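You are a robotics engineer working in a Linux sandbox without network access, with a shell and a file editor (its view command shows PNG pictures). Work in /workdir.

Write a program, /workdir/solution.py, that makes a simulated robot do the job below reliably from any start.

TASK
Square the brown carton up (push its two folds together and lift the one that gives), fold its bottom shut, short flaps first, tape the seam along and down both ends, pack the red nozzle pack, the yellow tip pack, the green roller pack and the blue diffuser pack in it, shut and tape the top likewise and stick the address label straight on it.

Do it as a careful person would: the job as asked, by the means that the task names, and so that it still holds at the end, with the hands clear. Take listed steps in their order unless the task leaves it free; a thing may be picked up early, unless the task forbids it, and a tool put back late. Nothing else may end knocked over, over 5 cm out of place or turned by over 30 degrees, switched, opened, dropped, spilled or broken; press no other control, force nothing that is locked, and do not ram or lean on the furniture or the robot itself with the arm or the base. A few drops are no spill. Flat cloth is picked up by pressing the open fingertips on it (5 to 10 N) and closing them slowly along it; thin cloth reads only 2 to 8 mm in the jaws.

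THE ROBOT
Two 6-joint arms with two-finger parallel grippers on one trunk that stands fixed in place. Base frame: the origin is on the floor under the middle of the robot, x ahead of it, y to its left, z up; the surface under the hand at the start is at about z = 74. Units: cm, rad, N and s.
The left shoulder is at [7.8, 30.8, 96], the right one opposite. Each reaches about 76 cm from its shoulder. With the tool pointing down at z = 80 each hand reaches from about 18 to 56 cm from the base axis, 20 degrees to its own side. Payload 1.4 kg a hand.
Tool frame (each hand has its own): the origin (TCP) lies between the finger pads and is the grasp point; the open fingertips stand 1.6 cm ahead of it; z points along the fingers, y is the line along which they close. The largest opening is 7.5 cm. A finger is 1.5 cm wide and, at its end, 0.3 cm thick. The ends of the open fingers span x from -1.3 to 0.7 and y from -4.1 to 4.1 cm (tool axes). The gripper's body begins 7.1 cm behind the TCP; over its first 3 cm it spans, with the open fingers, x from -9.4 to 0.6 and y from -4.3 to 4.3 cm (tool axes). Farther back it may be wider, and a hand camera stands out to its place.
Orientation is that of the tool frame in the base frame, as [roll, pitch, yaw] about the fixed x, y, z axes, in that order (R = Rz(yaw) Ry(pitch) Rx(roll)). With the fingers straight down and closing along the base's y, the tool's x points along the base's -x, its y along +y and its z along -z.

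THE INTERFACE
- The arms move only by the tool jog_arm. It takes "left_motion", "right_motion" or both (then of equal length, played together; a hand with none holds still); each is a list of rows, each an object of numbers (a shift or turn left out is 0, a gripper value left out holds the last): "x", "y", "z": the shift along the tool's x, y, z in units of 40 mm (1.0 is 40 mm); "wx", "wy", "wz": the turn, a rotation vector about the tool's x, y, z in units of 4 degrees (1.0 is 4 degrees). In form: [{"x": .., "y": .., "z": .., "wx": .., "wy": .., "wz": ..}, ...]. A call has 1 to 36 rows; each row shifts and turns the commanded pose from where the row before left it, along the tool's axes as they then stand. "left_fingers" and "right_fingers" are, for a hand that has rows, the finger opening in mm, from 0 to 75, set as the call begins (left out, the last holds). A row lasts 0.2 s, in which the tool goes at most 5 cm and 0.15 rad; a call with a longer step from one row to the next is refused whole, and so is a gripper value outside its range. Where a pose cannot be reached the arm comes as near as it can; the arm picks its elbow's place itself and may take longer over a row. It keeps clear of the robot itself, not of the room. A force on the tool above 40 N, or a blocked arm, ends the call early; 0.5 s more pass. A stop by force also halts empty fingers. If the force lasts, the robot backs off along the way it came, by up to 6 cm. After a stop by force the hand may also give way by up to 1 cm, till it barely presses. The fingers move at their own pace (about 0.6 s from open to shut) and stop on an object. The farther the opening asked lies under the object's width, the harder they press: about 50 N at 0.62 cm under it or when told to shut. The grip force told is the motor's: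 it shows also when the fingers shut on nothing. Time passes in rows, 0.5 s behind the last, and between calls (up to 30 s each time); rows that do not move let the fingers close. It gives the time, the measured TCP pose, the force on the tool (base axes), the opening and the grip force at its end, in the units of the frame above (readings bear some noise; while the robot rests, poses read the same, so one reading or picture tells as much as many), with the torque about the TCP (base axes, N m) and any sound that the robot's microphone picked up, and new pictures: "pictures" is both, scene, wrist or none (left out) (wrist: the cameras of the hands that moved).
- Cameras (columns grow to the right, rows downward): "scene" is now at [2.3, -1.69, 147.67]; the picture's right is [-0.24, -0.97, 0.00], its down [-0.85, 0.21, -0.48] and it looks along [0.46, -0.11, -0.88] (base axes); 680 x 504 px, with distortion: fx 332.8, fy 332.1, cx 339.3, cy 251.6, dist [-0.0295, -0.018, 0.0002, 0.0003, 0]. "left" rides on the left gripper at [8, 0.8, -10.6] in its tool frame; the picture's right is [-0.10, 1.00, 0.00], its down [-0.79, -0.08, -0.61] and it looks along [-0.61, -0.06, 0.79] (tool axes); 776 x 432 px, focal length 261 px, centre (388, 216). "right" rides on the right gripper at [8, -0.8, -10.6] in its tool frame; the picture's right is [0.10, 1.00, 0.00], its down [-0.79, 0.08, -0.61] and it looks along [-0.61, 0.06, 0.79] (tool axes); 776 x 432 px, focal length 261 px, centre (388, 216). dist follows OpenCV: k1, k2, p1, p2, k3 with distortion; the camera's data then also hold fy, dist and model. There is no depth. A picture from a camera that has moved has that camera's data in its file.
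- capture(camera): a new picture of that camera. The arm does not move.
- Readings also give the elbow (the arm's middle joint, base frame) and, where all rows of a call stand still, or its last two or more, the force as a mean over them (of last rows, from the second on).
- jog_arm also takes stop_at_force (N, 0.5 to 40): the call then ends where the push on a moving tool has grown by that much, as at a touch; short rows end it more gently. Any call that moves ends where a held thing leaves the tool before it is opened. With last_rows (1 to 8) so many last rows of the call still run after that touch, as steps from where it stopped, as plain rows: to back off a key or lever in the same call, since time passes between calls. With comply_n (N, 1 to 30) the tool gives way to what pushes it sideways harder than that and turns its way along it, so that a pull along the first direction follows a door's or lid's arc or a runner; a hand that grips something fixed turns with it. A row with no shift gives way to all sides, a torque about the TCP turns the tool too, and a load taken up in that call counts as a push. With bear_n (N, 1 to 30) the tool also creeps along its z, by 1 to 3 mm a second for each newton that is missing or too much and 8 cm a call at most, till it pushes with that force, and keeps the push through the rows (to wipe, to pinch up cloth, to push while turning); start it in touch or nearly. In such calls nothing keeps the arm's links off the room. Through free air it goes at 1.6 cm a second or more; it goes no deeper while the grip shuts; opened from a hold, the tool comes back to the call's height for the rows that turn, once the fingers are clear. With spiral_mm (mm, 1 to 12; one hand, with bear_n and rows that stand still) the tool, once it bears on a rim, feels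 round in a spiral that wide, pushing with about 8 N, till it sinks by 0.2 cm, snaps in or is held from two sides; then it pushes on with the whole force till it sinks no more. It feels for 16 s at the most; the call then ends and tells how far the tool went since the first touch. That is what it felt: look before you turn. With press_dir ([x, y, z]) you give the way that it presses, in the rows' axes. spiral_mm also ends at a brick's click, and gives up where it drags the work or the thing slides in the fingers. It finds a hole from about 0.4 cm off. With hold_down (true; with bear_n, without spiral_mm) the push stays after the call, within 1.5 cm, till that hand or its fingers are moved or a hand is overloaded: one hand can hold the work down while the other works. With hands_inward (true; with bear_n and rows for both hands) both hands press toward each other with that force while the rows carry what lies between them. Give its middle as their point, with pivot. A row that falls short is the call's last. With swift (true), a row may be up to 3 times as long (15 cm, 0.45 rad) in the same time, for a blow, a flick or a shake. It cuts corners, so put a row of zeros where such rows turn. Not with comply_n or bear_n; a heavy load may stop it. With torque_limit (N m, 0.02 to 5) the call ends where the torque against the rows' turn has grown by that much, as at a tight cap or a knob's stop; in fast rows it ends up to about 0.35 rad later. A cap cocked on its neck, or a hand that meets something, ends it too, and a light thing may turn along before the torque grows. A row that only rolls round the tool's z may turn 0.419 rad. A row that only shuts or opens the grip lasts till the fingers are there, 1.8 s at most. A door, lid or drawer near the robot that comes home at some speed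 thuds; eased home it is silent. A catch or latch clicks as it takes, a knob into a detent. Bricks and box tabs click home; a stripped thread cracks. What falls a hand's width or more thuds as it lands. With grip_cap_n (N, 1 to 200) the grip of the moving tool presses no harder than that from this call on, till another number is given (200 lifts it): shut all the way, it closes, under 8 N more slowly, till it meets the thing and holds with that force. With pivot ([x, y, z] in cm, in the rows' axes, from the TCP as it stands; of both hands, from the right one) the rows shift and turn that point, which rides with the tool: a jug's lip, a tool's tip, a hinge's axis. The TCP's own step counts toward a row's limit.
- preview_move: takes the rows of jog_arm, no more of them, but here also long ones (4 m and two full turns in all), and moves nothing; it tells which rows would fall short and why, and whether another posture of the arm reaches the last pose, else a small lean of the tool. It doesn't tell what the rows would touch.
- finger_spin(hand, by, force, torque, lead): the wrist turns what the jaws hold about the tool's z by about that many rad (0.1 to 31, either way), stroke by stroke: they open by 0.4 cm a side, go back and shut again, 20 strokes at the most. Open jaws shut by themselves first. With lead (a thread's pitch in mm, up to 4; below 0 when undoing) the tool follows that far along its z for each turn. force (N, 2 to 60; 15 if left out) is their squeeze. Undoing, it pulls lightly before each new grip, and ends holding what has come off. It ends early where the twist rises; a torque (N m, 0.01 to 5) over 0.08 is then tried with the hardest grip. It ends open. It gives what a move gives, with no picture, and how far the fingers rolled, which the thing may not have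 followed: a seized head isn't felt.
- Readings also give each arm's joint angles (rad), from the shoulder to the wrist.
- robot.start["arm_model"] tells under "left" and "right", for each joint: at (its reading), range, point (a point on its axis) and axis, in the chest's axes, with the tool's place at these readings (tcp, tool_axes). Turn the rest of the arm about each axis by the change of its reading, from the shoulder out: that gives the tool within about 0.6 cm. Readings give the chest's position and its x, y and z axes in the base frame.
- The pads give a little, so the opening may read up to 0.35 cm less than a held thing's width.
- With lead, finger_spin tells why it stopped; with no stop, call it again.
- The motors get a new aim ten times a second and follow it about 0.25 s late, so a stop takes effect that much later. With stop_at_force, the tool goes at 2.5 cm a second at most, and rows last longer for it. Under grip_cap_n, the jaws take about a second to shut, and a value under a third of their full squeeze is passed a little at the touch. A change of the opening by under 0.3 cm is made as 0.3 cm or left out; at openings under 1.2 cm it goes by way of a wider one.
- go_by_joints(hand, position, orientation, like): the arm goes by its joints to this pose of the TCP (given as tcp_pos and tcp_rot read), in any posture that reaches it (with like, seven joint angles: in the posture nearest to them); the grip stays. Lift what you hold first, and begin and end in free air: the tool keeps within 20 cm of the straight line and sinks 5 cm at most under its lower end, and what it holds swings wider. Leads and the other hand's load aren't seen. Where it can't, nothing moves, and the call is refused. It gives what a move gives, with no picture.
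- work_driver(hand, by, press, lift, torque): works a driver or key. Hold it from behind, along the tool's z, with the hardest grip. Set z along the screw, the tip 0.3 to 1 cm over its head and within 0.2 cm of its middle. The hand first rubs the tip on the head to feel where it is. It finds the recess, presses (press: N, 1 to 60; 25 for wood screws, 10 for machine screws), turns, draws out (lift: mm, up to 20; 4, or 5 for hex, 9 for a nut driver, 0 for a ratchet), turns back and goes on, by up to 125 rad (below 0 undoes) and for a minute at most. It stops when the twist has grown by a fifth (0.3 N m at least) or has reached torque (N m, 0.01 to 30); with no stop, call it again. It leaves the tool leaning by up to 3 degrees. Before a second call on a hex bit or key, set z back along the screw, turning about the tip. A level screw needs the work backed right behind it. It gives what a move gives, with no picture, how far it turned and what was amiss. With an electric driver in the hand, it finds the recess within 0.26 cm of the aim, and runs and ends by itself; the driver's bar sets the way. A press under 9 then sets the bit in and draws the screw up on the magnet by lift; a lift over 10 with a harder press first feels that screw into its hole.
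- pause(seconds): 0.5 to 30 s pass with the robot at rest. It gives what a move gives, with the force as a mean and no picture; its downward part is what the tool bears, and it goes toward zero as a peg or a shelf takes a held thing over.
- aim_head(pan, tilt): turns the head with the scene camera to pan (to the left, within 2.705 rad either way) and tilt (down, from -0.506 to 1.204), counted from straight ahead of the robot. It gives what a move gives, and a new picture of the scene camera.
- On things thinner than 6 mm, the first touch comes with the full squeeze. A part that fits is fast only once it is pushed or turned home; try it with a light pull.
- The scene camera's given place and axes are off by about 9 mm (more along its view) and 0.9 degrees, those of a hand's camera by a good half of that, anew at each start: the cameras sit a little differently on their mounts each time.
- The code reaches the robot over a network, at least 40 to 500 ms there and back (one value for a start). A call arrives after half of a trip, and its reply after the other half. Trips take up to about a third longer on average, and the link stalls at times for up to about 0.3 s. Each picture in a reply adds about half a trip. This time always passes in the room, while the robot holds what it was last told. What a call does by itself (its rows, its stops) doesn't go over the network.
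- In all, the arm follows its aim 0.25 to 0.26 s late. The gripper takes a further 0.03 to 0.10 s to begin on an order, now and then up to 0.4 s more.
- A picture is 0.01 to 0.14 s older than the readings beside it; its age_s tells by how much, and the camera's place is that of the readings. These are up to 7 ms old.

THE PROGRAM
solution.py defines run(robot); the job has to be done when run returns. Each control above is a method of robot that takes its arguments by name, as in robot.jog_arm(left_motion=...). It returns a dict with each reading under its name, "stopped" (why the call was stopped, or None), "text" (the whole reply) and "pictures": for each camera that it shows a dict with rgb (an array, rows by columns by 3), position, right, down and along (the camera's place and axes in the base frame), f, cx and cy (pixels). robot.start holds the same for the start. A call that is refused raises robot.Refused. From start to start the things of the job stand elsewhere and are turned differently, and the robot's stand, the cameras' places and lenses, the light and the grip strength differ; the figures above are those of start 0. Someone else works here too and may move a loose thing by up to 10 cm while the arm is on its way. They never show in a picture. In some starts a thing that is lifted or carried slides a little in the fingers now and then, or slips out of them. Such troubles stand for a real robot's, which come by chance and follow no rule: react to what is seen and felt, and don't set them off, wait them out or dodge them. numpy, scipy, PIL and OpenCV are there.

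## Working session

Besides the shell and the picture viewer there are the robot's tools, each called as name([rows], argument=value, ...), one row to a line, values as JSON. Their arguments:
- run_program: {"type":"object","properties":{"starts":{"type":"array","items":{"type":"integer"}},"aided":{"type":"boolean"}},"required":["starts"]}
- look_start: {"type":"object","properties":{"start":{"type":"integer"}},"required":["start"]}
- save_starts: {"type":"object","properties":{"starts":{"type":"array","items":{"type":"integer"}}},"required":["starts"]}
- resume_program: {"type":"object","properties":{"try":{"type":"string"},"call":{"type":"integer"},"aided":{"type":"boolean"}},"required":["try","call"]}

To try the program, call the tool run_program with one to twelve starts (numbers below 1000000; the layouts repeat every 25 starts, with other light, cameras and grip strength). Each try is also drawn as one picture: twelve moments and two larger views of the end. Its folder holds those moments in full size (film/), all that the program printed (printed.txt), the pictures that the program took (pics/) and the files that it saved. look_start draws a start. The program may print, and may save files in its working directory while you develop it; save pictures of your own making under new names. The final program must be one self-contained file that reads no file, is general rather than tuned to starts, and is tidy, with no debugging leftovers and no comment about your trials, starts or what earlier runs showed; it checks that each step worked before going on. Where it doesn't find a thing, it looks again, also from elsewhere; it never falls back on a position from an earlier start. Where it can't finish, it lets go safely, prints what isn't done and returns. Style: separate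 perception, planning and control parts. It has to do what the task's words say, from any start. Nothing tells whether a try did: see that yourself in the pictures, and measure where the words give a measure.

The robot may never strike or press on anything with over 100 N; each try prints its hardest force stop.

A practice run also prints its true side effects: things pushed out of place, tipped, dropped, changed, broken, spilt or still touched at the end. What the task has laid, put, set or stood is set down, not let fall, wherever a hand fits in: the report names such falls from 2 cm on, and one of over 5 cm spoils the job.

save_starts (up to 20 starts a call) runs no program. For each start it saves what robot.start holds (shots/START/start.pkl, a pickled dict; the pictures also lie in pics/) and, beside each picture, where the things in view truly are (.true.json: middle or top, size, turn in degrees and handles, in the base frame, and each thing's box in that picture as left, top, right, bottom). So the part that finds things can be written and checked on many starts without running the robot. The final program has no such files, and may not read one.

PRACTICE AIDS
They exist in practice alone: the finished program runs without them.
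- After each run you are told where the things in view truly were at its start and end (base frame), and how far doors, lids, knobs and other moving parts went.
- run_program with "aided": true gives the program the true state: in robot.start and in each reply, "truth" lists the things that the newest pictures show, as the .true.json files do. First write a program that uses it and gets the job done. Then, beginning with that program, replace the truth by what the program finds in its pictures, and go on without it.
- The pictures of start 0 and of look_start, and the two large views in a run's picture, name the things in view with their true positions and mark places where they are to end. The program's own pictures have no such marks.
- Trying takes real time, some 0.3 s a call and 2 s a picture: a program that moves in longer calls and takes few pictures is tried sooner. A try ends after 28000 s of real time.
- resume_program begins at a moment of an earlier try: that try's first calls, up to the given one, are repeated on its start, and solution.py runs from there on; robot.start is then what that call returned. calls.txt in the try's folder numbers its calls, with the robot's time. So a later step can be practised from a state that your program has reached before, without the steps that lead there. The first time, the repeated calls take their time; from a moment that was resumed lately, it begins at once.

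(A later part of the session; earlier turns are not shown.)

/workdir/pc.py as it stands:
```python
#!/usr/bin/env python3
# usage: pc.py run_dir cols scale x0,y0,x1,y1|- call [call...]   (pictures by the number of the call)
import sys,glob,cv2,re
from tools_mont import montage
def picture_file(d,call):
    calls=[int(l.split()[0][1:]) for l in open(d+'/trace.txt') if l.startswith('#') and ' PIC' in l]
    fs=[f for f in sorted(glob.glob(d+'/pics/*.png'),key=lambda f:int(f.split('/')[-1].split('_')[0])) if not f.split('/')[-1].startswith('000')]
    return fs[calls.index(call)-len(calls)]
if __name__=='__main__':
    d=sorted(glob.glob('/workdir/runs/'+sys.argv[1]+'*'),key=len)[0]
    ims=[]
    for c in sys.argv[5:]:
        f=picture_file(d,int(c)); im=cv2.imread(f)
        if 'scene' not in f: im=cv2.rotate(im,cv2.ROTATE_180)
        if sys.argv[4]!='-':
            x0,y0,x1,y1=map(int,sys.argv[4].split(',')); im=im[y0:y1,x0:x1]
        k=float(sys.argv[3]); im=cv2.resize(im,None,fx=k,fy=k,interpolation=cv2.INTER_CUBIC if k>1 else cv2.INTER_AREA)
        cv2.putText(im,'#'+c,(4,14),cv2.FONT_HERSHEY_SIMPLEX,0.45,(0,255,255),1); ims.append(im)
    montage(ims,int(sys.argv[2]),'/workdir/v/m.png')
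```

View /workdir/runs/116_start104/film.png

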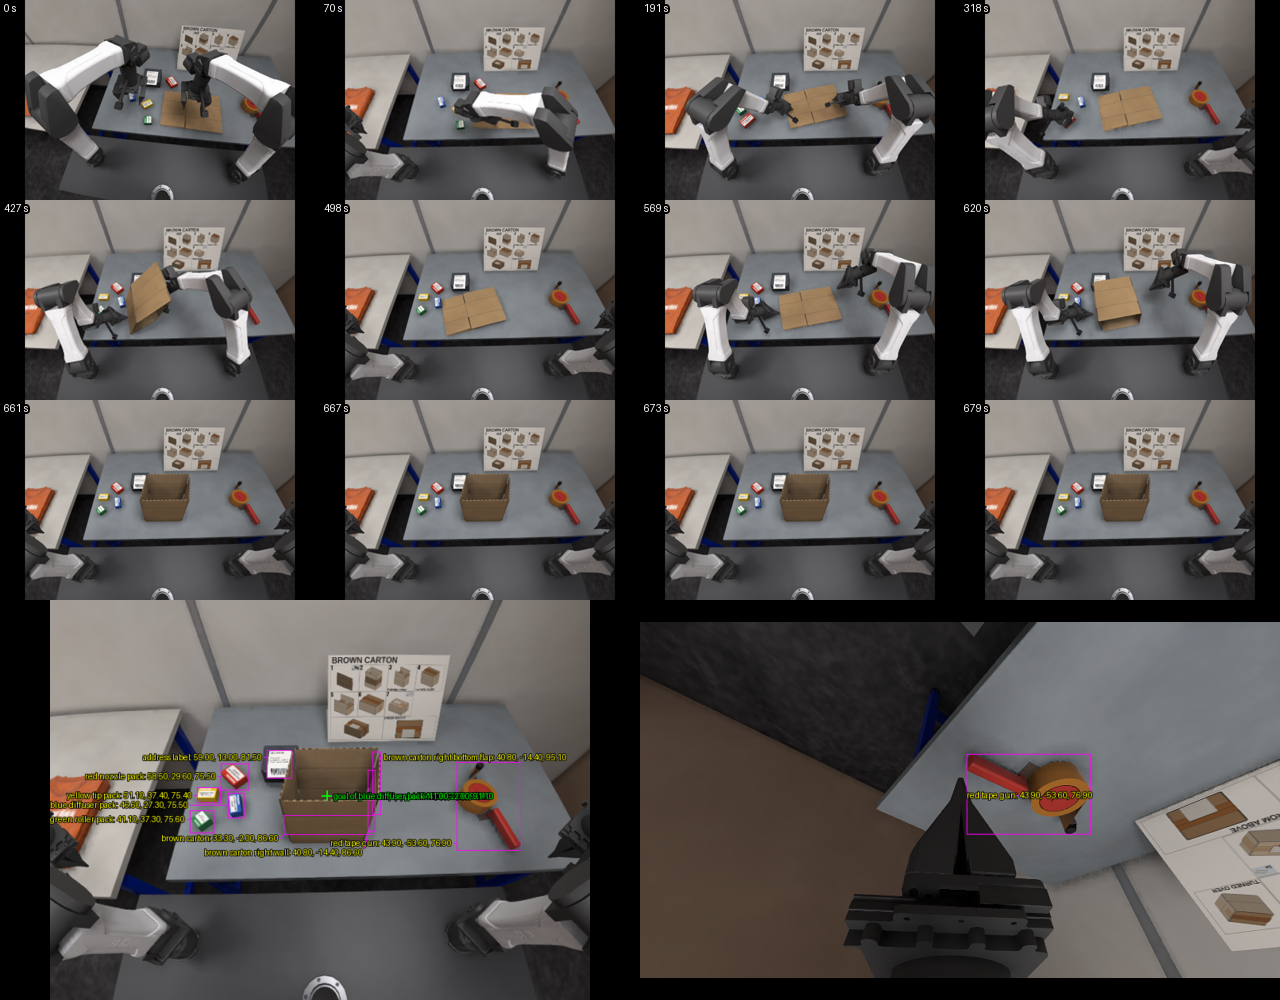

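```bash
cd /workdir; sed -n 45,215p src/b_perception.py; ./pc.py 116_start104 2 1 - 215 221
```

```text
    def at_height(self, pixels, z):
        rays = self.rays(pixels)
        return self.position + rays * ((z - self.position[2]) / np.minimum(rays[..., 2], -1e-3))[..., None]

    def sample(self, image, points):
        """An image's values where these points are seen; zero outside the picture."""
        pixels = self.project(points).astype(np.float32).reshape(-1, points.shape[-2], 2)
        values = cv2.remap(image.astype(np.float32), pixels[..., 0], pixels[..., 1], cv2.INTER_LINEAR)
        return values.reshape(points.shape[:-1] + image.shape[2:])

    def from_above(self, image, z):
        return self.sample(image, np.dstack([TOP_VIEW, np.full(TOP_VIEW.shape[:2], z)]))

    def tones(self):
        """Hue, strength of colour and lightness of every pixel, as compared with the bare table."""
        logs = np.log(cv2.GaussianBlur(self.rgb.astype(np.float32), (0, 0), 0.6) + 4.0)
        rows, columns = np.mgrid[0:logs.shape[0]:6, 0:logs.shape[1]:6]
        x, y, _ = self.at_height(np.dstack([columns, rows]), TABLE).transpose(2, 0, 1)
        near = logs[rows, columns]
        grey = np.ptp(near, axis=2) < 0.3
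        table = near[grey & (x > 35) & (x < 78) & (y > -55) & (y < 45)]
        table = table if len(table) > 100 else near[grey]
        table = table[table[:, 1] > np.percentile(table[:, 1], 75) - 0.45]
        red, green, blue = (logs - np.median(table, axis=0)).transpose(2, 0, 1)
        return np.degrees(np.arctan2(blue - green, red - green)), np.hypot(blue - green, red - green), green

    def coloured(self, colour):
        """How surely (0 to 1) each pixel is of a colour."""
        hue, strength, light = self.tones
        if colour == "white":
            return np.clip((light - 0.1) / 0.2, 0, 1) * (strength < 0.35)
        low, high, least = COLOURS[colour]
        return np.clip((strength / least - 0.6) / 0.8, 0, 1) * ((hue > low) & (hue < high) & (light > -1.8))

    def evidence(self, *colours):
        """For each pixel: up to 1 where it has one of the colours, down to -1 where it shows something else."""
        evidence = 2 * np.max([self.coloured(colour) for colour in colours], axis=0) - 1
        return np.where(self.hidden, np.maximum(evidence, 0), evidence).astype(np.float32)

    def patches(self, mask, z, least, most):
        """Middles of the patches of a mask that cover between least and most square cm at a height, largest first."""
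        count, names, stats, middles = cv2.connectedComponentsWithStats(mask.astype(np.uint8))
        found = []
        for k in range(1, count):
            p, right, below = self.at_height(middles[k] + vec(0, 0, 1, 0, 0, 1).reshape(3, 2), z)
            area = stats[k, cv2.CC_STAT_AREA] * norm(np.cross(right - p, below - p))
            if least < area < most:
                found.append((area, p))
        return [p for _, p in sorted(found, key=lambda patch: -patch[0])]


def fit_outline(view, evidence, shape, guesses, steps, margin=4.0):
    """Fits the values of a shape (values -> convex sets of points) so that its outline holds most of the evidence."""
    steps = np.asarray(steps, float)
    points = np.vstack([part for guess in guesses for part in shape(guess)])
    pixels = view.project(points)
    border = margin * view.K[0, 0] / norm(points.mean(axis=0) - view.position)
    low = np.maximum(pixels.min(axis=0) - border, 0).astype(int)
    high = np.minimum(pixels.max(axis=0) + border, evidence.shape[::-1]).astype(int)
    if (high - low).min() < 8:
        return Fit(np.array(guesses[0], float), 1.0, 0.0)
    zoom = 360.0 / (high - low).max()
    field = cv2.resize(evidence[low[1]:high[1], low[0]:high[0]], None, fx=zoom, fy=zoom, interpolation=cv2.INTER_LINEAR)

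    def outline(values):
        mask = np.zeros(field.shape, np.uint8)
        for part in shape(values):
            hull = cv2.convexHull(((view.project(part) - low + 0.5) * zoom - 0.5).astype(np.float32))
            cv2.fillConvexPoly(mask, np.round(np.clip(hull, -9999, 9999) * 16).astype(np.int32), 1, cv2.LINE_8, 4)
        return mask

    def held(values):
        return cv2.sumElems(cv2.copyTo(field, outline(values)))[0]

    first = np.array(max(guesses, key=held), float)
    size = max(outline(first).sum(), 1)
    best = np.zeros(len(steps))
    for reach in (1.0, -0.5, 0.25):
        simplex = best + np.vstack([0 * best, reach * np.eye(len(steps))])
        best = optimize.minimize(lambda u: 2e-4 * u @ u - held(first + u * steps) / size, best, method="Nelder-Mead",
                                 options={"initial_simplex": simplex, "xatol": 0.03, "fatol": 1e-3, "maxfev": 70 * len(steps)}).x
    mask = outline(first + best * steps)
    inside, around = field[mask > 0], field[(cv2.distanceTransform(1 - mask, cv2.DIST_L2, 3) < 0.5 * zoom * border) & (mask == 0)]
    size = max(len(inside), 1)
    return Fit(first + best * steps, ((inside < -0.5).sum() + (around > 0.5).sum()) / size, (inside > 0.5).sum() / size)


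def calibrate_head(pictures):
    """The scene camera's offset on its mount, from corners on the table that it sees at several poses of the head."""
    level = TABLE + 1.5
    views = [View(picture) for picture in pictures]
    tops = [view.from_above(cv2.cvtColor(view.rgb, cv2.COLOR_RGB2GRAY), level).astype(np.uint8) for view in views]
    region = (TOP_VIEW[..., 0] > 22) & (TOP_VIEW[..., 0] < 72) & (TOP_VIEW[..., 1] > -55) & (TOP_VIEW[..., 1] < 40)
    marks = cv2.goodFeaturesToTrack(tops[0], 120, 0.01, 8, mask=region.astype(np.uint8), blockSize=5)
    pixels, known = [], []
    for view, top in zip(views, tops):
        top = np.clip(top * (np.median(tops[0][region & (top > 0)]) / np.median(top[region & (top > 0)])), 0, 255).astype(np.uint8)
        there, _, _ = cv2.calcOpticalFlowPyrLK(tops[0], top, marks, None, winSize=(17, 17), maxLevel=2)
        back, _, _ = cv2.calcOpticalFlowPyrLK(top, tops[0], there, None, winSize=(17, 17), maxLevel=2)
        pixels.append(view.project(np.column_stack([TOP_VIEW[0, 0] + 0.2 * there[:, 0, ::-1], np.full(len(marks), level)])))
        within = ((pixels[-1] > 12) & (pixels[-1] < vec(*view.rgb.shape[1::-1]) - 12)).all(axis=1)
        known.append(within & (np.linalg.norm(back - marks, axis=2)[:, 0] < 0.4))
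    known = np.array(known, float)[..., None]

    def spread(values):
        return (values - (values * known).sum(axis=0) / np.maximum(known.sum(axis=0), 1)) * known / 0.06

    def misses(mount):
        mounted = [View(picture, mount) for picture in pictures]
        place, above = (np.array([view.at_height(seen, z)[:, :2] for view, seen in zip(mounted, pixels)]) for z in (level, level + 1))
        apart, slope = spread(place), spread(above - place)
        height = -(apart * slope).sum(axis=(0, 2)) / ((slope ** 2).sum(axis=(0, 2)) + 0.25)
        return np.r_[(apart + slope * height[:, None]).ravel(), height / 2.0, mount[:3] / 1.0, mount[3:] / 0.02]

    return optimize.least_squares(misses, np.zeros(6), loss="cauchy", x_scale=[1, 1, 1, 0.01, 0.01, 0.01]).x


def hand_view(picture, read, true, mount):
    """The view of a hand's camera, when that hand is read at one pose and truly stands at another."""
    turn = true.R @ read.R.T
    axes = {name: turn @ picture[name] for name in ("right", "down", "along")}
    return View({**picture, **axes, "position": true.p + turn @ (picture["position"] - read.p)}, mount)


def flat_rim(carton):
    """Points along the edges of the flat carton's upper layer, and the outward direction at each."""
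    sides = [(out * (12.65 if y < -4 else 12.3), y, out, 0) for y in np.arange(-24.5, 10) for out in (-1, 1)]
    ends = [(x, y, 0, out) for x in np.arange(-11, 12) for y, out in ((-25.9, -1), (10.95, 1))]
    x, y, *outward = np.transpose(sides + ends)
    return carton.p + np.column_stack([x, y, np.interp(y, (-4, 11), (1.3, 0.65))]) @ carton.R.T, np.column_stack([*outward, 0 * x]) @ carton.R.T


def trace_rim(view, warmth, points, outward, reach):
    """Looks for the card's edge up to reach pixels from where each point of a rim is seen by a hand's camera.
    Returns the points for which it is found clear of the fingers, and the edge's pixel and normal for each."""
    pixels = view.project(points)
    normals = (view.project(points + 0.2 * np.cross(UP, outward)) - pixels)[:, ::-1] * (-1, 1)
    normals *= np.sign(((view.project(points + 0.2 * outward) - pixels) * normals).sum(axis=1))[:, None]
    normals /= np.maximum(np.linalg.norm(normals, axis=1), 1e-9)[:, None]
    steps = np.arange(-reach, reach + 0.1, 0.5)
    lines = (pixels[:, None] + normals[:, None] * steps[:, None]).astype(np.float32)
    values = cv2.remap(warmth, lines[..., 0], lines[..., 1], cv2.INTER_LINEAR, borderMode=cv2.BORDER_REPLICATE)
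    drops = values[:, :-4] - values[:, 4:]
    weights = np.maximum(drops - 0.5 * drops.max(axis=1)[:, None], 1e-9) * (np.abs(np.arange(drops.shape[1]) - drops.argmax(axis=1)[:, None]) < 5)
    edges = pixels + normals * (weights @ steps[2:-2] / weights.sum(axis=1))[:, None]
    right, down = (edges - view.K[:2, 2]).T
    found = (drops.max(axis=1) > 0.25) & (np.abs(edges - view.K[:2, 2]) < view.K[:2, 2] - 6).all(axis=1)
    found &= (down < -41) | (np.abs(right) > 54 + 0.7 * down)
    return points[found], edges[found], normals[found]


def calibrate_arm(side, shots, carton):
    """An arm's error and its camera's offset on the mount, from pictures of the flat carton; a shot is (pose as read, picture).
    The wrist's joints err most, but so that a hand which hangs before its shoulder stands about where it is read."""
    hanging = Pose(SHOULDER[side] + vec(29.0, 0.0, -4.0), pointing(0))
    spread = vec(0.01, 0.01, 0.01, 0.07, 0.07, 0.07, 3.0, 3.0, 3.0, 0.3, 0.3, 0.5, 0.007, 0.007, 0.007)
    rim, warmths = flat_rim(carton), []
    for _, picture in shots:
        red, _, blue = cv2.GaussianBlur(np.asarray(picture["rgb"], np.float32), (0, 0), 0.7).transpose(2, 0, 1)
        warmths.append(np.clip((red - blue) / max(0.85 * np.percentile(red - blue, 95), 1.0), 0, 1).astype(np.float32))

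    def views(values):
        return [hand_view(picture, read, converted(side, read, NO_ERROR, values[:9]), values[9:]) for read, picture in shots]

    def misses(values):
        return np.concatenate([((view.project(points) - edges) * normals).sum(axis=1) for view, (points, edges, normals) in zip(views(values), traced)])

    def costs(values):
        astray = converted(side, hanging, NO_ERROR, values[:9]).p - hanging.p
```

View /workdir/v/m.png

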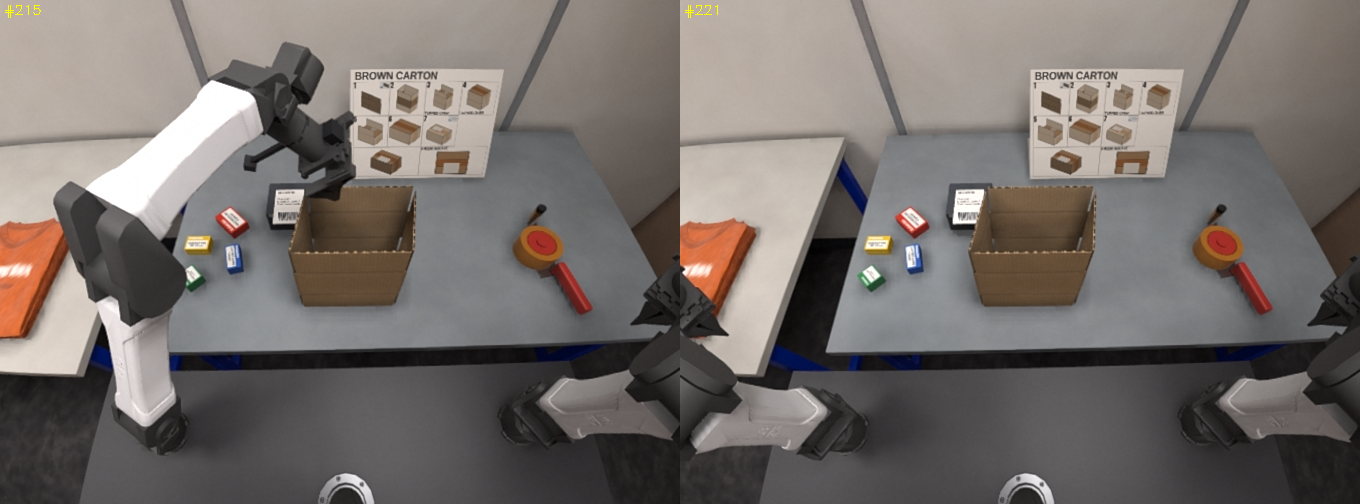

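```bash
cd /workdir; grep -n "def trusted" -A4 src/b_perception.py; sed -n 228,440p src/b_perception.py
```

```text
416:def trusted(fit):
417-    return fit.misfit < 0.14 and fit.seen > 0.45
418-
419-
420-def find_carton(view, table, form, near):
    _, strength, light = view.tones
    bare = view.from_above((strength < 0.13) & (np.abs(light + 0.05) < 0.27), TABLE) > 0.5
    bare = cv2.morphologyEx((bare & (TOP_VIEW[..., 0] > 18.5) & (TOP_VIEW[..., 0] < 72)).astype(np.uint8), cv2.MORPH_OPEN, np.ones((7, 7)))
    count, names = cv2.connectedComponents(bare)
    before_robot = np.bincount(names[(TOP_VIEW[..., 0] > 40) & (np.abs(TOP_VIEW[..., 1] + 20) < 42)], minlength=count)
    (x, y), (depth, length), yaw = cv2.minAreaRect(TOP_VIEW[(names > 0) & (before_robot[names] > 250)].astype(np.float32))
    depth, length = (depth, length) if abs(wrap(yaw, 180)) < 45 else (length, depth)
    return block_on(on_table(x, y, wrap(yaw, 90)), (depth + 20.0, length, 0.0), x=10.0)


def find_leaflet(view, table):
    """A block over the leaflet that stands at the back of the table, or None."""
    _, strength, light = view.tones
    paper = view.from_above((strength > 0.07) & (strength < 0.25) & (light > 0.05), TABLE) > 0.5
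    local = np.abs((TOP_VIEW - table.centre[:2]) @ table.R[:2, :2])
    paper &= (local[..., 1] < table.half[1]) & (TOP_VIEW[..., 0] > 55) & (TOP_VIEW[..., 0] < 90)
    paper = cv2.morphologyEx(cv2.morphologyEx(paper.astype(np.uint8), cv2.MORPH_CLOSE, np.ones((15, 15))), cv2.MORPH_OPEN, np.ones((7, 7)))
    count, names, stats, _ = cv2.connectedComponentsWithStats(paper)
    wide = [k for k in range(1, count) if stats[k, cv2.CC_STAT_WIDTH] > 100]
    if not wide:
        return None
    sheet = names == max(wide, key=lambda k: stats[k, cv2.CC_STAT_AREA])
    columns = np.flatnonzero(sheet.any(axis=0))
    front = TOP_VIEW[sheet.argmax(axis=0)[columns], columns]
    lines = [(yaw, front @ rot_z(yaw)[:2, :2]) for yaw in range(-30, 31)]
    yaw, foot = max(((yaw, local[np.abs(local[:, 0] - depth) < 0.5]) for yaw, local in lines for depth in local[::8, 0]), key=lambda line: len(line[1]))
    x, y, _ = rot_z(yaw) @ vec(foot[:, 0].min(), (foot[:, 1].min() + foot[:, 1].max()) / 2, 0)
    return block_on(on_table(x, y, yaw), (20.0, max(np.ptp(foot[:, 1]), 42.0), 27.0), x=10.0)


def cylinder(middle, radius, half):
    around = np.radians(np.arange(0, 360, 20))
    return middle + np.vstack([np.column_stack([radius * np.cos(around), radius * np.sin(around), 0 * around + z]) for z in (-half, half)])


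def flat_shape(values):
    return [corners(flat_block(on_table(*values)))]


def tube_shape(values):
    """The carton lying as a tube; the fourth value is the angle at which its short walls stand."""
    frame, lean = on_table(*values[:3]), values[3]
    section = [(y + up * 15.0 * cos(180 - lean), up * (0.7 + 15.0 * sin(lean))) for y in (-HALF_LENGTH, HALF_LENGTH) for up in (0, 1)]
    return [np.array([spot(frame, x, y, z) for x in (-HALF_TUBE, HALF_TUBE) for y, z in section])]


def lying_shape(values):
    return [corners(block_on(on_table(*values), (BOTTOM_UP, 2 * HALF_LENGTH, 2 * HALF_WIDTH)))]


def standing_shape(top):
    """The carton with its upper flaps shutting at top; after its place come these flaps' angles."""
    def shape(values):
        frame = on_table(*values[:3])
        parts = [corners(box_block(frame, top - 0.3 * (len(values) > 3)))]
        for flap, angle in zip(FLAPS, np.minimum(values[3:], 90)):
            root = flap.out * flap.half + UP * (top + flap.rise)
            edge = root + FLAP * (UP * cos(angle) - flap.out * sin(angle))
            parts.append(np.array([spot(frame, *(point + np.cross(UP, flap.out) * end)) for point in (root, edge) for end in (-flap.reach, flap.reach)]))
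        return parts
    return shape


def pack_shape(size):
    return lambda values: [corners(block_on(on_table(*values), size))]


def label_shape(values):
    frame = on_table(*values)
    return [np.array([spot(frame, x * LABEL_LENGTH / 2, y * LABEL_WIDTH / 2, FEEDER_HEIGHT) for x in (-1, 1) for y in (-1, 1)])]


def gun_shape(values):
    frame = on_table(*values)
    parts = cylinder(GUN_ROLL, ROLL_RADIUS, TAPE_WIDTH / 2), corners(GUN_HANDLE)
    return [spot(frame, 0, 0, GUN_HEIGHT) + part @ frame.R.T for part in parts]


def search(view, evidence, shape, middles, yaws, more=(), more_steps=()):
    """The best fit of a shape whose first part is seen at one of the middles, in any of the yaws."""
    fits = []
    for middle in middles:
        guesses = []
        for yaw in yaws:
            centre = shape((0.0, 0.0, yaw, *more))[0].mean(axis=0)
            guesses.append((*(view.at_height(view.project(middle), centre[2]) - centre)[:2], yaw, *more))
        fits.append(fit_outline(view, evidence, shape, guesses, (1.0, 1.0, 5.0, *more_steps)))
    return min(fits, key=lambda fit: fit.misfit, default=Fit(None, 1.0, 0.0))


def card_middles(view, table):
    card = cv2.morphologyEx((view.coloured("card") > 0.5).astype(np.uint8), cv2.MORPH_CLOSE, np.ones((5, 5)))
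    return [p for p in view.patches(card, TABLE + 5.0, 250, 2500) if within(table, p, -5.0)][:2]


def find_flat_carton(view, table):
    """The flat carton; the slots between its flaps tell its two ends apart."""
    fit = search(view, view.evidence("card"), flat_shape, card_middles(view, table), range(0, 180, 10))
    if fit.values is None:
        return fit
    frame = on_table(*fit.values)

    def slot(y):
        lines = np.array([[spot(frame, x * end, y + d, 1.0) for x in np.arange(6.0, 12.0, 0.5) for end in (-1, 1)] for d in np.arange(-1, 1.1, 0.2)])
        return view.sample(view.tones[2], lines).mean(axis=1).min()

    if slot(FLAT_MIDDLE - 3.5) < slot(FLAT_MIDDLE + 3.5):
        return fit._replace(values=vec(*spot(frame, 0, 2 * FLAT_MIDDLE, 0)[:2], wrap(fit.values[2] + 180)))
    return fit._replace(values=vec(*fit.values[:2], wrap(fit.values[2])))


def filled_in(mask):
    """A mask with each of its patches made convex."""
    filled = np.zeros(mask.shape, np.uint8)
    for contour in cv2.findContours(mask.astype(np.uint8), cv2.RETR_EXTERNAL, cv2.CHAIN_APPROX_SIMPLE)[0]:
        cv2.fillConvexPoly(filled, cv2.convexHull(contour), 1)
    return filled


def pack_evidence(view, name):
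    """A pack's colour and the white print that borders on it, as evidence and as a mask."""
    colour, white = view.coloured(name) > 0.5, view.coloured("white") > 0.5
    _, prints, stats, _ = cv2.connectedComponentsWithStats(white.astype(np.uint8))
    beside = np.unique(prints[white & (cv2.dilate(colour.astype(np.uint8), np.ones((5, 5))) > 0)])
    white = np.isin(prints, beside[stats[beside, cv2.CC_STAT_AREA] < 2 * colour.sum()])
    filled = filled_in(cv2.morphologyEx((colour | white).astype(np.uint8), cv2.MORPH_CLOSE, np.ones((3, 3))))
    return np.maximum(view.evidence(name), 2.0 * (white | cv2.erode(filled, np.ones((3, 3)))) - 1).astype(np.float32), filled


def find_pack(view, name, table, taken=(), fallen=False):
    """A pack on the table, outside the blocks that other things take; the fit's values are a Pack. One that has fallen may
    stand on a side, and then fits less well, since its print is in the shade."""
    evidence, filled = pack_evidence(view, name)
    middles = [p for p in view.patches(filled, TABLE + 2.0, 8, 140) if within(table, p) and clearance(np.r_[p, 0][None], taken) > 0]
    length, width, height = flat = PACKS[name]
    sizes = (flat, (length, height, width), (width, height, length)) if fallen else (flat,)
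    fits = {size: search(view, evidence, pack_shape(size), middles[:3], range(0, 180, 12)) for size in sizes}
    size = min(fits, key=lambda size: fits[size].misfit + 0.05 * (size != flat))
    values, misfit, seen = fits[size]
    return Fit(Pack(*on_table(*values), size), misfit / (1 if size == flat else 3), seen) if middles else fits[size]


def shows_inside(view, name, box):
    """Whether a pack shows on the floor of the open box."""
    return any(within(box_block(box, 0), p, -1.0) for p in view.patches(pack_evidence(view, name)[1], TABLE + 3.0, 5, 140))


def find_gun(view, table):
    middles = [p for p in view.patches(filled_in(view.coloured("tape") > 0.5), TABLE + GUN_HEIGHT, 60, 250) if within(table, p)]
    return search(view, view.evidence("gun"), gun_shape, middles[:3], range(-180, 180, 8))


def label_evidence(view):
    bright = cv2.morphologyEx(np.clip((view.tones[2] + 0.4) / 0.6, 0, 1), cv2.MORPH_CLOSE, np.ones((5, 5)))
    return 2 * bright.astype(np.float32) - 1


def find_label(view, table):
    """The label: a white patch with the dark feeder around it."""
    white = cv2.morphologyEx((view.coloured("white") > 0.5).astype(np.uint8), cv2.MORPH_CLOSE, np.ones((5, 5)))
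    middles = [p for p in view.patches(white, TABLE + FEEDER_HEIGHT, 50, 130) if within(table, p)]
    return search(view, label_evidence(view), label_shape, middles[:4], range(-80, 81, 10))


# A state of the carton: its shape, the expected further values of that shape, the block that it takes at a frame, and a
# height at which its ends are firm enough to be squeezed.
Form = namedtuple("Form", "shape more solid firm others standing", defaults=[8.8, (), False])
FLAT = Form(flat_shape, (), flat_block)
LYING = Form(lying_shape, (), lambda frame: block_on(frame, (BOTTOM_UP, 2 * HALF_LENGTH, 2 * HALF_WIDTH)))


def tube_form(lean):
    over = -SHORT_WALL * cos(lean)
    size = 2 * HALF_TUBE, 2 * HALF_LENGTH + abs(over), 0.7 + SHORT_WALL * sin(lean)
    return Form(tube_shape, (lean,), lambda frame: block_on(frame, size, y=over / 2), others=((45.0,), (65.0,), (90.0,)))


def standing_form(top, folded=0):
    """The standing box with so many of its upper flaps folded."""
    rests = np.array([flap.rest for flap in FLAPS])
    angles, stages = rests * (np.arange(4) < folded), np.vstack([np.tri(5, 4, -1), (0, 1, 0, 0), (1, 1, 0, 1)])
    return Form(standing_shape(top), tuple(angles), lambda frame: box_block(frame, top + FLAP * cos(min(angles))), 0.8 * top - 2.1, tuple(rests * stages), True)


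def shut_form(top):
    return Form(standing_shape(top), (), lambda frame: box_block(frame, top), 0.8 * top - 2.1, (), True)


def trusted(fit):
    return fit.misfit < 0.14 and fit.seen > 0.45


def find_carton(view, table, form, near):
    """The carton in a form, where it is expected or else anywhere."""
    card = cv2.morphologyEx((view.coloured("card") > 0.5).astype(np.uint8), cv2.MORPH_CLOSE, np.ones((3, 3)))
    holes = np.zeros(card.shape, np.uint8)
    cv2.drawContours(holes, cv2.findContours(card, cv2.RETR_EXTERNAL, cv2.CHAIN_APPROX_SIMPLE)[0], -1, 1, -1)
    evidence = np.maximum(view.evidence("card"), 2.0 * cv2.erode(holes, np.ones((3, 3))) - 1).astype(np.float32)
    evidence[cv2.dilate(view.coloured("tape").astype(np.float32), np.ones((3, 3))) > 0.9] = 0.0
    steps, yaw = (10.0,) * len(form.more), yaw_of(near.R)

    def fitted(place, *choices):
        return fit_outline(view, evidence, form.shape, [(*place, *more) for more in choices], (1.0, 1.0, 4.0, *steps))

    fit = fitted((*near.p[:2], yaw), form.more, *form.others)
    if form is FLAT:
        return fit if trusted(fit) else find_flat_carton(view, table)
    if not trusted(fit) or fit.misfit > 0.025:
        anywhere = search(view, evidence, form.shape, card_middles(view, table), yaw + np.arange(-80, 90, 10), form.more, steps)
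        fit = anywhere if not trusted(fit) or trusted(anywhere) and anywhere.misfit < 0.6 * fit.misfit else fit
    return fitted(fit.values[:3], *form.others) if form.others and trusted(fit) else fit
```

```bash
cd /workdir; sed -n 94,274p runs/116_start104/trace.txt | grep -v "find_gun\|find_label\|find_pack \|PIC$\|free_hands\|take_pack\|put_pack" | cut -c1-190
```

```text
#72 182 move<travel<approach<make_room L[41.1 -1.1 80.6] F[-2 3 1] g0.0 R[40.3 -25.9 80.6] F[0 -1 1] g0.0
    find_carton  [41.6 -6.6 -2. ] misfit 0.01 seen 0.87
#74 185 move<drag<make_room<square_up L[39.9 0.1 76. ] F[-2 3 12] g0.0 R[39.5 -26.2 76.8] F[-5 -2 14] g0.0
#75 188 move<drag<make_room<square_up L[39.9 4.8 75.9] F[-1 -2 6] g0.0 R[45.1 -21.3 76.9] F[-3 -1 8] g0.0
#76 190 move<drag<make_room<square_up L[39.6 4.8 79.8] F[1 -1 -1] g0.0 R[45.1 -21.4 80.7] F[0 1 -2] g0.0
    find_carton  [43.6 -2.  13.1] misfit 0.01 seen 0.89
#78 197 move<travel<approach<open_out L[39.6 11.4 78.2] F[-1 0 1] g0.0 R[49.6 -31. 78.1] F[-5 2 1] g0.0
#79 198 move<settle<approach<open_out R[49.6 -31. 78.1] F[0 1 0] g0.6
    find_carton  [43.5 -2.  13.1] misfit 0.01 seen 0.96
#81 201 move<open_out<square_up L[39.8 11.3 75.3] F[-4 2 9] g0.0 R[49.5 -30.9 75.7] F[-4 0 5] g0.6
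#82 204 move<open_out<square_up L[40.1 9.7 75.6] F[-2 3 3] g0.0 R[49.2 -28.8 75.8] F[0 -6 2] g0.6
#83 208 move<open_out<square_up L[40.1 9.7 75.5] F[0 6 8] g0.0 R[48.9 -28.4 78.3] F[0 -8 0] g0.6
#84 211 move<open_out<square_up L[40. 10. 75.4] F[0 3 3] g0.0 R[48.4 -27.5 82.7] F[0 -1 0] g0.6 STOPPED stopped in row 10 (left hand): the force on the tool passed its limit at 40 N (the rea
#85 212 anchor<move<open_out<square_up
#86 214 anchor<move<open_out<square_up
TROUBLE a move was stopped: stopped in row 10 (left hand): the force on the tool passed its limit at 40 N (the readings are from after the stop); the commanded pose is now the measured one @
    find_carton  [43.6 -1.8 13. ] misfit 0.01 seen 0.98
#92 227 move<travel<approach<open_out L[39.8 11.5 78.2] F[-1 1 0] g0.0 R[49.5 -30.8 78.3] F[0 0 0] g0.0
#93 229 move<settle<approach<open_out R[49.5 -30.8 78. ] F[-6 2 2] g0.6
    find_carton  [43.6 -1.8 12.9] misfit 0.01 seen 0.98
#95 232 move<open_out<square_up L[39.8 11.5 75.3] F[-4 3 11] g0.0 R[49.6 -30.7 75.7] F[-6 1 6] g0.6
#96 234 move<open_out<square_up L[40. 9.8 75.6] F[-3 5 4] g0.0 R[49.2 -28.3 75.8] F[2 -5 0] g0.6
#97 238 move<open_out<square_up L[40. 9.8 75.5] F[-2 6 8] g0.0 R[49. -27.6 78.8] F[2 -8 0] g0.6 | th=17
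#98 240 move<open_out<square_up L[40. 9.7 75.5] F[0 1 0] g0.0 R[47.9 -25.3 80.7] F[2 0 0] g0.6 STOPPED stopped in row 7 (left hand): the force on the tool passed its limit at 40 N (the readi
#99 241 anchor<move<open_out<square_up
#100 242 anchor<move<open_out<square_up
TROUBLE a move was stopped: stopped in row 7 (left hand): the force on the tool passed its limit at 40 N (the readings are from after the stop); the commanded pose is now the measured one @ 
    find_carton  [43.1 -1.9 11.1] misfit 0.01 seen 0.98
#106 256 move<travel<approach<open_out L[39.8 11.4 78.2] F[-2 2 1] g0.0 R[48. -31.1 78.1] F[-1 0 2] g0.0 | th=6
#107 258 move<settle<approach<open_out R[48.1 -31. 78.1] F[-1 1 0] g0.6
    find_carton  [43.2 -1.9 11.1] misfit 0.01 seen 0.98
#109 261 move<open_out<square_up L[39.8 11.3 75.3] F[-2 2 8] g0.0 R[48.3 -31. 75.7] F[-3 1 5] g0.6
#110 263 move<open_out<square_up L[40. 9.8 75.6] F[-4 5 5] g0.0 R[47.8 -28.6 75.8] F[2 -4 1] g0.6
#111 267 move<open_out<square_up L[39.9 9.7 75.5] F[-1 7 8] g0.0 R[47.5 -27.8 79. ] F[2 -8 2] g0.6 | th=18
#112 270 move<open_out<square_up L[39.6 8.2 75.6] F[-2 2 1] g0.0 R[44.5 -23.2 83.5] F[1 -2 0] g0.6
#113 276 move<bend_over<open_out<square_up L[38.6 14.6 74.9] F[0 0 -1] g0.0 R[42.5 -3.9 85. ] F[3 -1 0] g0.6
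#114 297 pause<bend_over<open_out<square_up
#115 301 move<bend_over<open_out<square_up R[46.4 -21.4 91.9] F[-3 0 -1] g0.6 | th=4
    find_carton  [42.2  1.7 12.   0.5] misfit 0.02 seen 0.97
    find_carton  [42.1  1.7 12.1] misfit 0.01 seen 0.98
    find_pack_below red [ 34.2  31.9 139. ] misfit 0.03 seen 0.95
#128 334 move<travel<approach<open_out L[38.5 14.9 78.1] F[-1 0 1] g0.0 R[47.6 -27.3 78.2] F[-2 1 0] g0.0
#129 336 move<settle<approach<open_out R[47.8 -27.4 78.2] F[-2 1 1] g0.6
    find_carton  [42.1  1.7 12.2] misfit 0.01 seen 0.98
#131 339 move<open_out<square_up L[38.5 14.8 75.3] F[-5 4 9] g0.0 R[47.8 -27.3 75.7] F[-4 0 5] g0.6
#132 341 move<open_out<square_up L[38.8 13.3 75.6] F[-4 6 7] g0.0 R[47.3 -24.9 75.8] F[1 -6 2] g0.6
#133 345 move<open_out<square_up L[38.8 13.3 75.5] F[-2 8 8] g0.0 R[47. -24.2 79.1] F[3 -10 2] g0.6 | th=18
#134 348 move<open_out<square_up L[38.4 12.2 75.4] F[-2 4 3] g0.0 R[44.1 -20.2 83.4] F[-3 -2 1] g0.6 | C=[41.1 0.5 75.2],-80,t5 | th=40
#135 355 move<bend_over<open_out<square_up L[37.4 18.1 74.9] F[0 0 -2] g0.0 R[41.6 -0.5 85. ] F[-1 -1 0] g0.6 | C=[40.3 8.4 81.6],-77,t42 | th=20
#136 376 pause<bend_over<open_out<square_up
#137 380 move<bend_over<open_out<square_up R[45.8 -17.8 91.8] F[-6 1 0] g0.6 | C=[41. 5.1 74.5],-77,t2 | th=4
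    find_carton  [41.4  5.1 13.2  2.5] misfit 0.02 seen 0.97
    find_carton  [41.4  5.  13.6] misfit 0.01 seen 0.98
#140 386 move<travel<approach<open_out L[37.5 18.2 78.1] F[-4 0 2] g0.0 R[47.6 -23.7 78.1] F[-1 0 0] g0.0
#141 388 move<settle<approach<open_out R[47.7 -23.9 78.1] F[-2 1 0] g0.6
    find_carton  [41.4  5.  13.7] misfit 0.01 seen 0.98
#143 391 move<open_out<square_up L[37.5 18.1 75.3] F[-4 3 9] g0.0 R[47.8 -23.7 75.8] F[3 -4 4] g0.6
#144 393 move<open_out<square_up L[37.8 16.5 75.6] F[-3 5 5] g0.0 R[47.1 -21.3 75.9] F[1 -4 1] g0.6
#145 397 move<open_out<square_up L[37.7 16.5 75.5] F[0 8 8] g0.0 R[46.9 -20.4 79.1] F[1 -10 2] g0.6 | th=20
#146 400 move<open_out<square_up L[37.6 16.2 75.4] F[-2 8 5] g0.0 R[44.1 -17. 83.6] F[2 -5 0] g0.6 | C=[40.6 4.6 74.2],-80,t0 | th=46
#147 406 move<bend_over<open_out<square_up L[36.1 21.3 74.9] F[0 0 -2] g0.0 R[40.8 3. 84.9] F[2 0 0] g0.6 | C=[39.4 11.7 81.5],-76,t41 | th=25
#148 427 pause<bend_over<open_out<square_up
#149 431 move<bend_over<open_out<square_up R[45.4 -14.1 91.9] F[-1 -1 -1] g0.6 | C=[40.2 8.6 74.2],-77,t0 | th=8
    find_carton  [40.6  8.5 14.   4.3] misfit 0.02 seen 0.97
    find_carton  [40.7  8.4 14.5] misfit 0.02 seen 0.99
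#152 438 move<travel<approach<open_out L[36.7 21.6 78.1] F[-2 0 1] g0.0 R[47.3 -20.2 78.1] F[0 1 0] g0.0
#153 439 move<settle<approach<open_out R[47.4 -20.3 78.2] F[-1 0 0] g0.6
    find_carton  [40.7  8.5 14.6] misfit 0.02 seen 0.98
#155 442 move<open_out<square_up L[36.6 21.5 75.3] F[-5 4 12] g0.0 R[47.5 -20.1 75.7] F[-4 -2 5] g0.6
#156 445 move<open_out<square_up L[36.9 19.8 75.6] F[-3 4 4] g0.0 R[46.9 -17.7 75.9] F[0 -6 2] g0.6
#157 448 move<open_out<square_up L[36.6 19.3 75.4] F[1 5 3] g0.0 R[45.4 -14.9 79.6] F[2 -4 0] g0.6 | C=[40.3 7.8 74.2],-77,t0 | th=34
#158 456 move<bend_over<open_out<square_up L[35.2 24.3 75. ] F[0 0 -2] g0.0 R[40.1 6.6 84.7] F[-3 -2 0] g0.6 | C=[38.8 14.9 81.7],-76,t43 | blue=[46.6 27.2 75.5],-167,t0 | th=24
#159 476 pause<bend_over<open_out<square_up
#160 480 move<bend_over<open_out<square_up R[45. -10.6 91.4] F[-6 0 -1] g0.6 | C=[39.3 12.7 77.5],-76,t18
    find_carton  [41.3 12.3 20.4 35.2] misfit 0.06 seen 0.95
    find_pack_below blue [47.  27.6 15.1] misfit 0.03 seen 0.93
    find_carton  [39.9 12.  14.7  4.3] misfit 0.02 seen 0.97
    find_carton  [39.9 12.  14.6  3.7] misfit 0.02 seen 0.97
    find_carton  [39.9 12.  15.4] misfit 0.02 seen 0.98
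#173 505 move<travel<approach<make_room L[38.2 17. 80.5] F[1 1 0] g0.0 R[44.5 -6.4 80.7] F[-3 0 1] g0.0
#174 506 move<settle<approach<make_room R[44.4 -6.6 80.6] F[1 1 2] g0.0
    find_carton  [39.9 12.1 15.4] misfit 0.01 seen 0.89
#176 510 move<drag<make_room<square_up L[36.5 17.7 76. ] F[-5 5 15] g0.0 R[44.1 -7.2 76.8] F[-4 -4 13] g0.0 | C=[40.2 12.1 74.2],-75,t0 | th=2
#177 513 move<drag<make_room<square_up L[40.3 2.4 76.1] F[-1 5 6] g0.0 R[44.8 -23.2 76.8] F[0 4 4] g0.0 | C=[43.2 -3.5 74.2],-81,t0
#178 516 move<drag<make_room<square_up L[40.2 2.5 79.8] F[0 0 -1] g0.0 R[44.7 -23. 80.6] F[0 -1 -2] g0.0
    find_carton  [43.5 -3.4  9.4] misfit 0.01 seen 0.88
#180 522 move<travel<approach<open_out L[40.4 10.1 78.1] F[0 -2 0] g0.0 R[47.5 -32.4 78.2] F[-3 2 1] g0.0
#181 524 move<settle<approach<open_out R[47.6 -32.6 78.1] F[-1 1 -1] g0.6
    find_carton  [43.5 -3.4  9.3] misfit 0.01 seen 0.97
#183 527 move<open_out<square_up L[40.6 9.9 75.3] F[-5 3 10] g0.0 R[47.7 -32.5 75.7] F[-5 0 6] g0.6
#184 530 move<open_out<square_up L[40.5 9.4 75.5] F[-2 8 8] g0.0 R[47.3 -29.6 75.8] F[1 -4 1] g0.6 | C=[43. -2.2 74.2],-81,t0
#185 534 move<open_out<square_up L[40.4 9.5 75.4] F[-2 7 9] g0.0 R[47. -28.6 79. ] F[0 -9 1] g0.6 | th=16
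#186 536 move<open_out<square_up L[39.9 7.6 75.5] F[0 1 0] g0.0 R[44.1 -24. 83.4] F[1 -1 0] g0.6 | C=[42.3 -4.1 76.2],-82,t11 | th=33
#187 543 move<bend_over<open_out<square_up L[39.2 14.2 74.9] F[1 -1 -2] g0.0 R[42.8 -4.6 84.9] F[1 -1 1] g0.6 | C=[41.9 4.4 81.5],-80,t42 | label=[59. 13. 82.2],-90,t0 | th=20
#188 564 pause<bend_over<open_out<square_up
#189 568 move<bend_over<open_out<square_up R[46.1 -22.3 91.8] F[-6 1 -1] g0.6 | C=[42.2 1.7 74.2],-80,t0 | label=[59. 13. 81.5],-90,t0 | th=3
    find_carton  [42.8  1.4 10.9 -6.5] misfit 0.01 seen 0.98
    find_carton  [42.4  1.7 10.3] misfit 0.01 seen 0.96
#192 574 move<travel<approach<open_out L[39.3 15.1 78.1] F[-2 1 1] g0.0 R[47. -27.3 78.2] F[-1 0 1] g0.0
#193 575 move<settle<approach<open_out R[47. -27.4 78.2] F[-1 0 1] g0.6
    find_carton  [42.3  1.7 10.6] misfit 0.01 seen 0.96
#195 578 move<open_out<square_up L[39.3 15.1 75.3] F[-4 4 9] g0.0 R[46.9 -27.3 75.7] F[-2 -1 6] g0.6
#196 581 move<open_out<square_up L[39.5 13.7 75.4] F[-2 6 5] g0.0 R[46.7 -25.2 75.8] F[0 -5 3] g0.6
#197 585 move<open_out<square_up L[39.4 13.7 75.4] F[-2 7 10] g0.0 R[46.7 -24.5 78.9] F[-2 -8 3] g0.6 | C=[42.1 2.1 74.2],-80,t0 | th=15
#198 588 move<open_out<square_up L[39.4 13.6 75.4] F[-3 10 6] g0.0 R[45.7 -22.4 83.9] F[7 -9 2] g0.6 | th=35
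#199 595 move<bend_over<open_out<square_up L[38.3 18.4 75.2] F[-1 0 3] g0.0 R[42.3 0.2 86.4] F[-2 -4 5] g0.6 | th=135
#200 615 pause<bend_over<open_out<square_up
#201 620 move<bend_over<open_out<square_up R[45.4 -17.9 91.8] F[-1 1 -1] g0.6 | C=[41.9 1.7 74.2],-80,t0 | th=92
    find_carton  [42.1  2.1 10.8 91.4] misfit 0.02 seen 0.95
```

```bash
cd /workdir; sed -n 1,135p src/c_poses.py
```

```text
# --- The flat carton ---

def plan_views(side, carton, blocks, count=6):
    """Poses from which a hand's camera looks down on the flat carton, in postures that differ as much as they can."""
    middle, poses = flat_block(carton).centre, []
    for lean, swing, twist, distance in itertools.product((-10, 15, 40, 60), (-70, -35, 0, 35, 70), (-110, -55, 0, 55, 110), (28, 36, 44)):
        R = pointing(lean, azimuth_from(side, middle) + swing) @ rot_z(twist)
        sight = R @ unit(vec(-0.42, 0.0, 0.91))
        pose = placing(middle - distance * sight, R, CAMERA_HEAD)
        room = clearance(arm_balls(side, pose, hand_balls(side, 0.0)), [*blocks, TABLE_BLOCK, *ROBOT_BLOCKS])
        if sight[2] < -0.45 and room > 6.0 and reach_margin(side, pose) > 0.1:
            poses.append(pose)
    joints, chosen = np.array([solve_joints(side, pose)[0] for pose in [PARKED[side], *poses]]), [0]
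    apart = np.linalg.norm(joints[:, None] - joints, axis=2)
    for _ in range(min(count, len(poses))):
        chosen.append(apart[:, chosen].min(axis=1).argmax())
    order = min(itertools.permutations(chosen[1:]), key=lambda order: apart[(0, *order), (*order, 0)].sum())
    return [poses[k - 1] for k in order]


# A fingertip that presses on something flat: where (in that thing's frame) and how the hand leans.
Press = namedtuple("Press", "point lean swing camera")
LEANS = tuple(itertools.product((25, 35, 45, 55, 62, 68), (0, -30, 30), (-1, 1)))


def press_pose(side, frame, press, height=0.0, force=None):
    point = spot(frame, *press.point) + UP * height
    pose = placing(point, leaning(azimuth_from(side, point) + press.swing, press.lean, press.camera), finger_edge(-press.camera))
    return pose if force is None else bearing(side, pose, (point, force))


def plan_press(side, frames, points, blocks, table, touched=()):
    """How a fingertip can press on one of the points of a flat thing all along its frames."""
    def rate(press):
        if not all(within(table, spot(frame, *press.point), 2.5) for frame in frames):
            return -1.0
        poses = [press_pose(side, frame, press) for frame in frames] + [press_pose(side, frames[0], press, 3.0)]
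        return fitness(side, poses, hand_balls(side, 0.0), blocks, touched)

    return best_of([Press(point, *lean) for point in points for lean in LEANS], rate,
                   lambda press: 0.001 * (abs(press.lean - 35) + abs(press.swing)) + 0.01 * (press.camera != INWARD[side])
                   + 0.01 * points.index(press.point))


def plan_pull(pack, blocks, table):
    """Frames and a press by which a fingertip, hooked over a pack's far edge, draws it nearer; None if there are none."""
    for side in sorted(SIDES, key=lambda side: norm(pack.p - SHOULDER[side])):
        for swing in (0, 25, -25):
            away = rot_z(azimuth_from(side, pack.p) + swing) @ AHEAD
            frames = sweep(pack, shifted(pack, -3.5 * away), 3)
            edge = 0.5 / np.abs(pack.R.T @ away / pack.size).max()
            if min(gap_between(block_on(frame, pack.size), blocks) for frame in frames[1:]) > 0.5:
                press = plan_press(side, frames, [tuple(pack.R.T @ away * (edge + 1.3) + UP * (pack.size[2] - 0.4))], blocks, table)
                if press:
                    return frames, {side: press}
    return None


def sweep(start, goal, count=5):
    return [between(start, goal, t) for t in np.linspace(0, 1, count)]


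def plan_drag(start, goal, blocks, table):
    """Frames and two presses that drag the flat carton to a goal, or as far towards it as one go allows; None if none do."""
    points = {"left": [(x, y, 1.1) for y in (5, 8, 0) for x in (0, -4, 4, 9, -9)],
              "right": [(x, y, 1.3) for y in (-19, -15, -23) for x in (0, -4, 4, 9, -9)]}
    for part in (1.0, 0.6, 0.35):
        frames = sweep(start, between(start, goal, part))
        presses = {side: plan_press(side, frames, points[side], blocks, table) for side in SIDES}
        if all(presses.values()) and all(ball_clearance(*[arm_balls(side, press_pose(side, frame, presses[side]), hand_balls(side, 0.0))
                                                          for side in SIDES]) > 2.0 for frame in frames):
            return frames, presses
    return None


FORK_OPENING, OVERBEND, NEAREST_TUBE = 0.5, 135.0, 40.5
BRACING_TIP, FORK_TIP = finger_edge(1), finger_edge(-1, FORK_OPENING)


def bracing_pose(carton, point, angle=0.0, force=np.zeros(3)):
    """The left fingertip at the fold that stays down; it leans and then backs away as the short walls pass an angle."""
    point = point + carton.R @ LEFT * max(0.0, 9.2 * math.tan(math.radians(max(angle - 90, 0))) - 5.0)
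    pose = placing(point, leaning(yaw_of(carton.R) - 65, np.interp(angle, (30, 105), (28, 58)), -1), BRACING_TIP)
    return bearing("left", pose, (point, force))


def fork_pose(carton, point, force=np.zeros(3)):
    """The right fingertips, a little apart, at the fold that gives."""
    return bearing("right", placing(point, leaning(yaw_of(carton.R) + 65, 40, 1), FORK_TIP), (point, force))


def fold_arc(angle, radius=SHORT_WALL):
    """How far the fold that gives has come, in the carton's frame, when the short walls stand at an angle."""
    return vec(0.0, SHORT_WALL - radius * cos(angle), radius * sin(angle) - 0.5)


def plan_squaring_place(carton, station, blocks, table, bother):
    """Where the flat carton is best squared: where it lies, unless a place by the station is worth the bother."""
    def rate(frame):
        braced, giving = spot(frame, 0, FOLD_BRACED, 0), spot(frame, 0, FOLD_GIVING, 0)
        along = frame.R @ LEFT
        if not within(table, [braced + 3 * along, giving - 3 * along, frame.p], 6.0):
            return -1.0
        swept = min(gap_between(flat_block(f), blocks) for f in sweep(carton, frame)[1:]) - min(gap_between(flat_block(carton), blocks), 1.5)
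        left = [bracing_pose(frame, braced + 0.5 * UP, angle) for angle in (0, 105, OVERBEND)] + [bracing_pose(frame, braced + 2.5 * along)]
        right = [fork_pose(frame, giving - 3.5 * along)] + [fork_pose(frame, giving + frame.R @ fold_arc(angle)) for angle in (60, OVERBEND)]
        return min(0.05 + swept / 10, (frame.p[0] - NEAREST_TUBE) / 20, fitness("left", left, hand_balls("left", 0.0), blocks), fitness("right", right, hand_balls("right", FORK_OPENING), blocks))

    def cost(frame):
        offset = frame.p - station.p + 7.0 * LEFT
        return 0.008 * norm(offset * vec(1, 0.7, 0)) + 0.003 * abs(yaw_of(frame.R) + 3) + bother * (frame is not carton)

    places = [on_table(NEAREST_TUBE + x, station.p[1] + y, yaw) for x in np.arange(0.6, 9, 1.5) for y in range(-15, 6, 2) for yaw in (-15, -3, 9)]
    return best_of([carton] + places, rate, cost)


# --- The open tube, which a squeeze on its walls would shear: it is stood up by its upper long flap, and shifted by two corners ---

# How the left hand nips the flap: from where, how far left of its middle, and how far it bends the flap out at first.
Nip = namedtuple("Nip", "azimuth along bend")
NIP_DEPTH = 2.3
NIPS = [Nip(*values) for values in itertools.product(range(-70, -34, 5), (3.5, 4.5), (20, 26, 32))]


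def tube_frame(place, roll):
    """The middle of the tube, rolled so far about the edge over which it comes to stand on a place."""
    R = place.R @ rot_y(roll)
    return Pose(spot(place, -HALF_WIDTH, 0, 0) + R @ vec(-HALF_TUBE, 0, HALF_WIDTH), R)


def nip_pose(frame, nip, bend=0.0, lift=None, back=0.0):
    """The hand on the flap when that is bent out by an angle; till the jaws shut, the flap may be lifted less than that."""
    hinge = spot(frame, FLAP - HALF_TUBE, nip.along, LONG_FLAPS[0].half)
```

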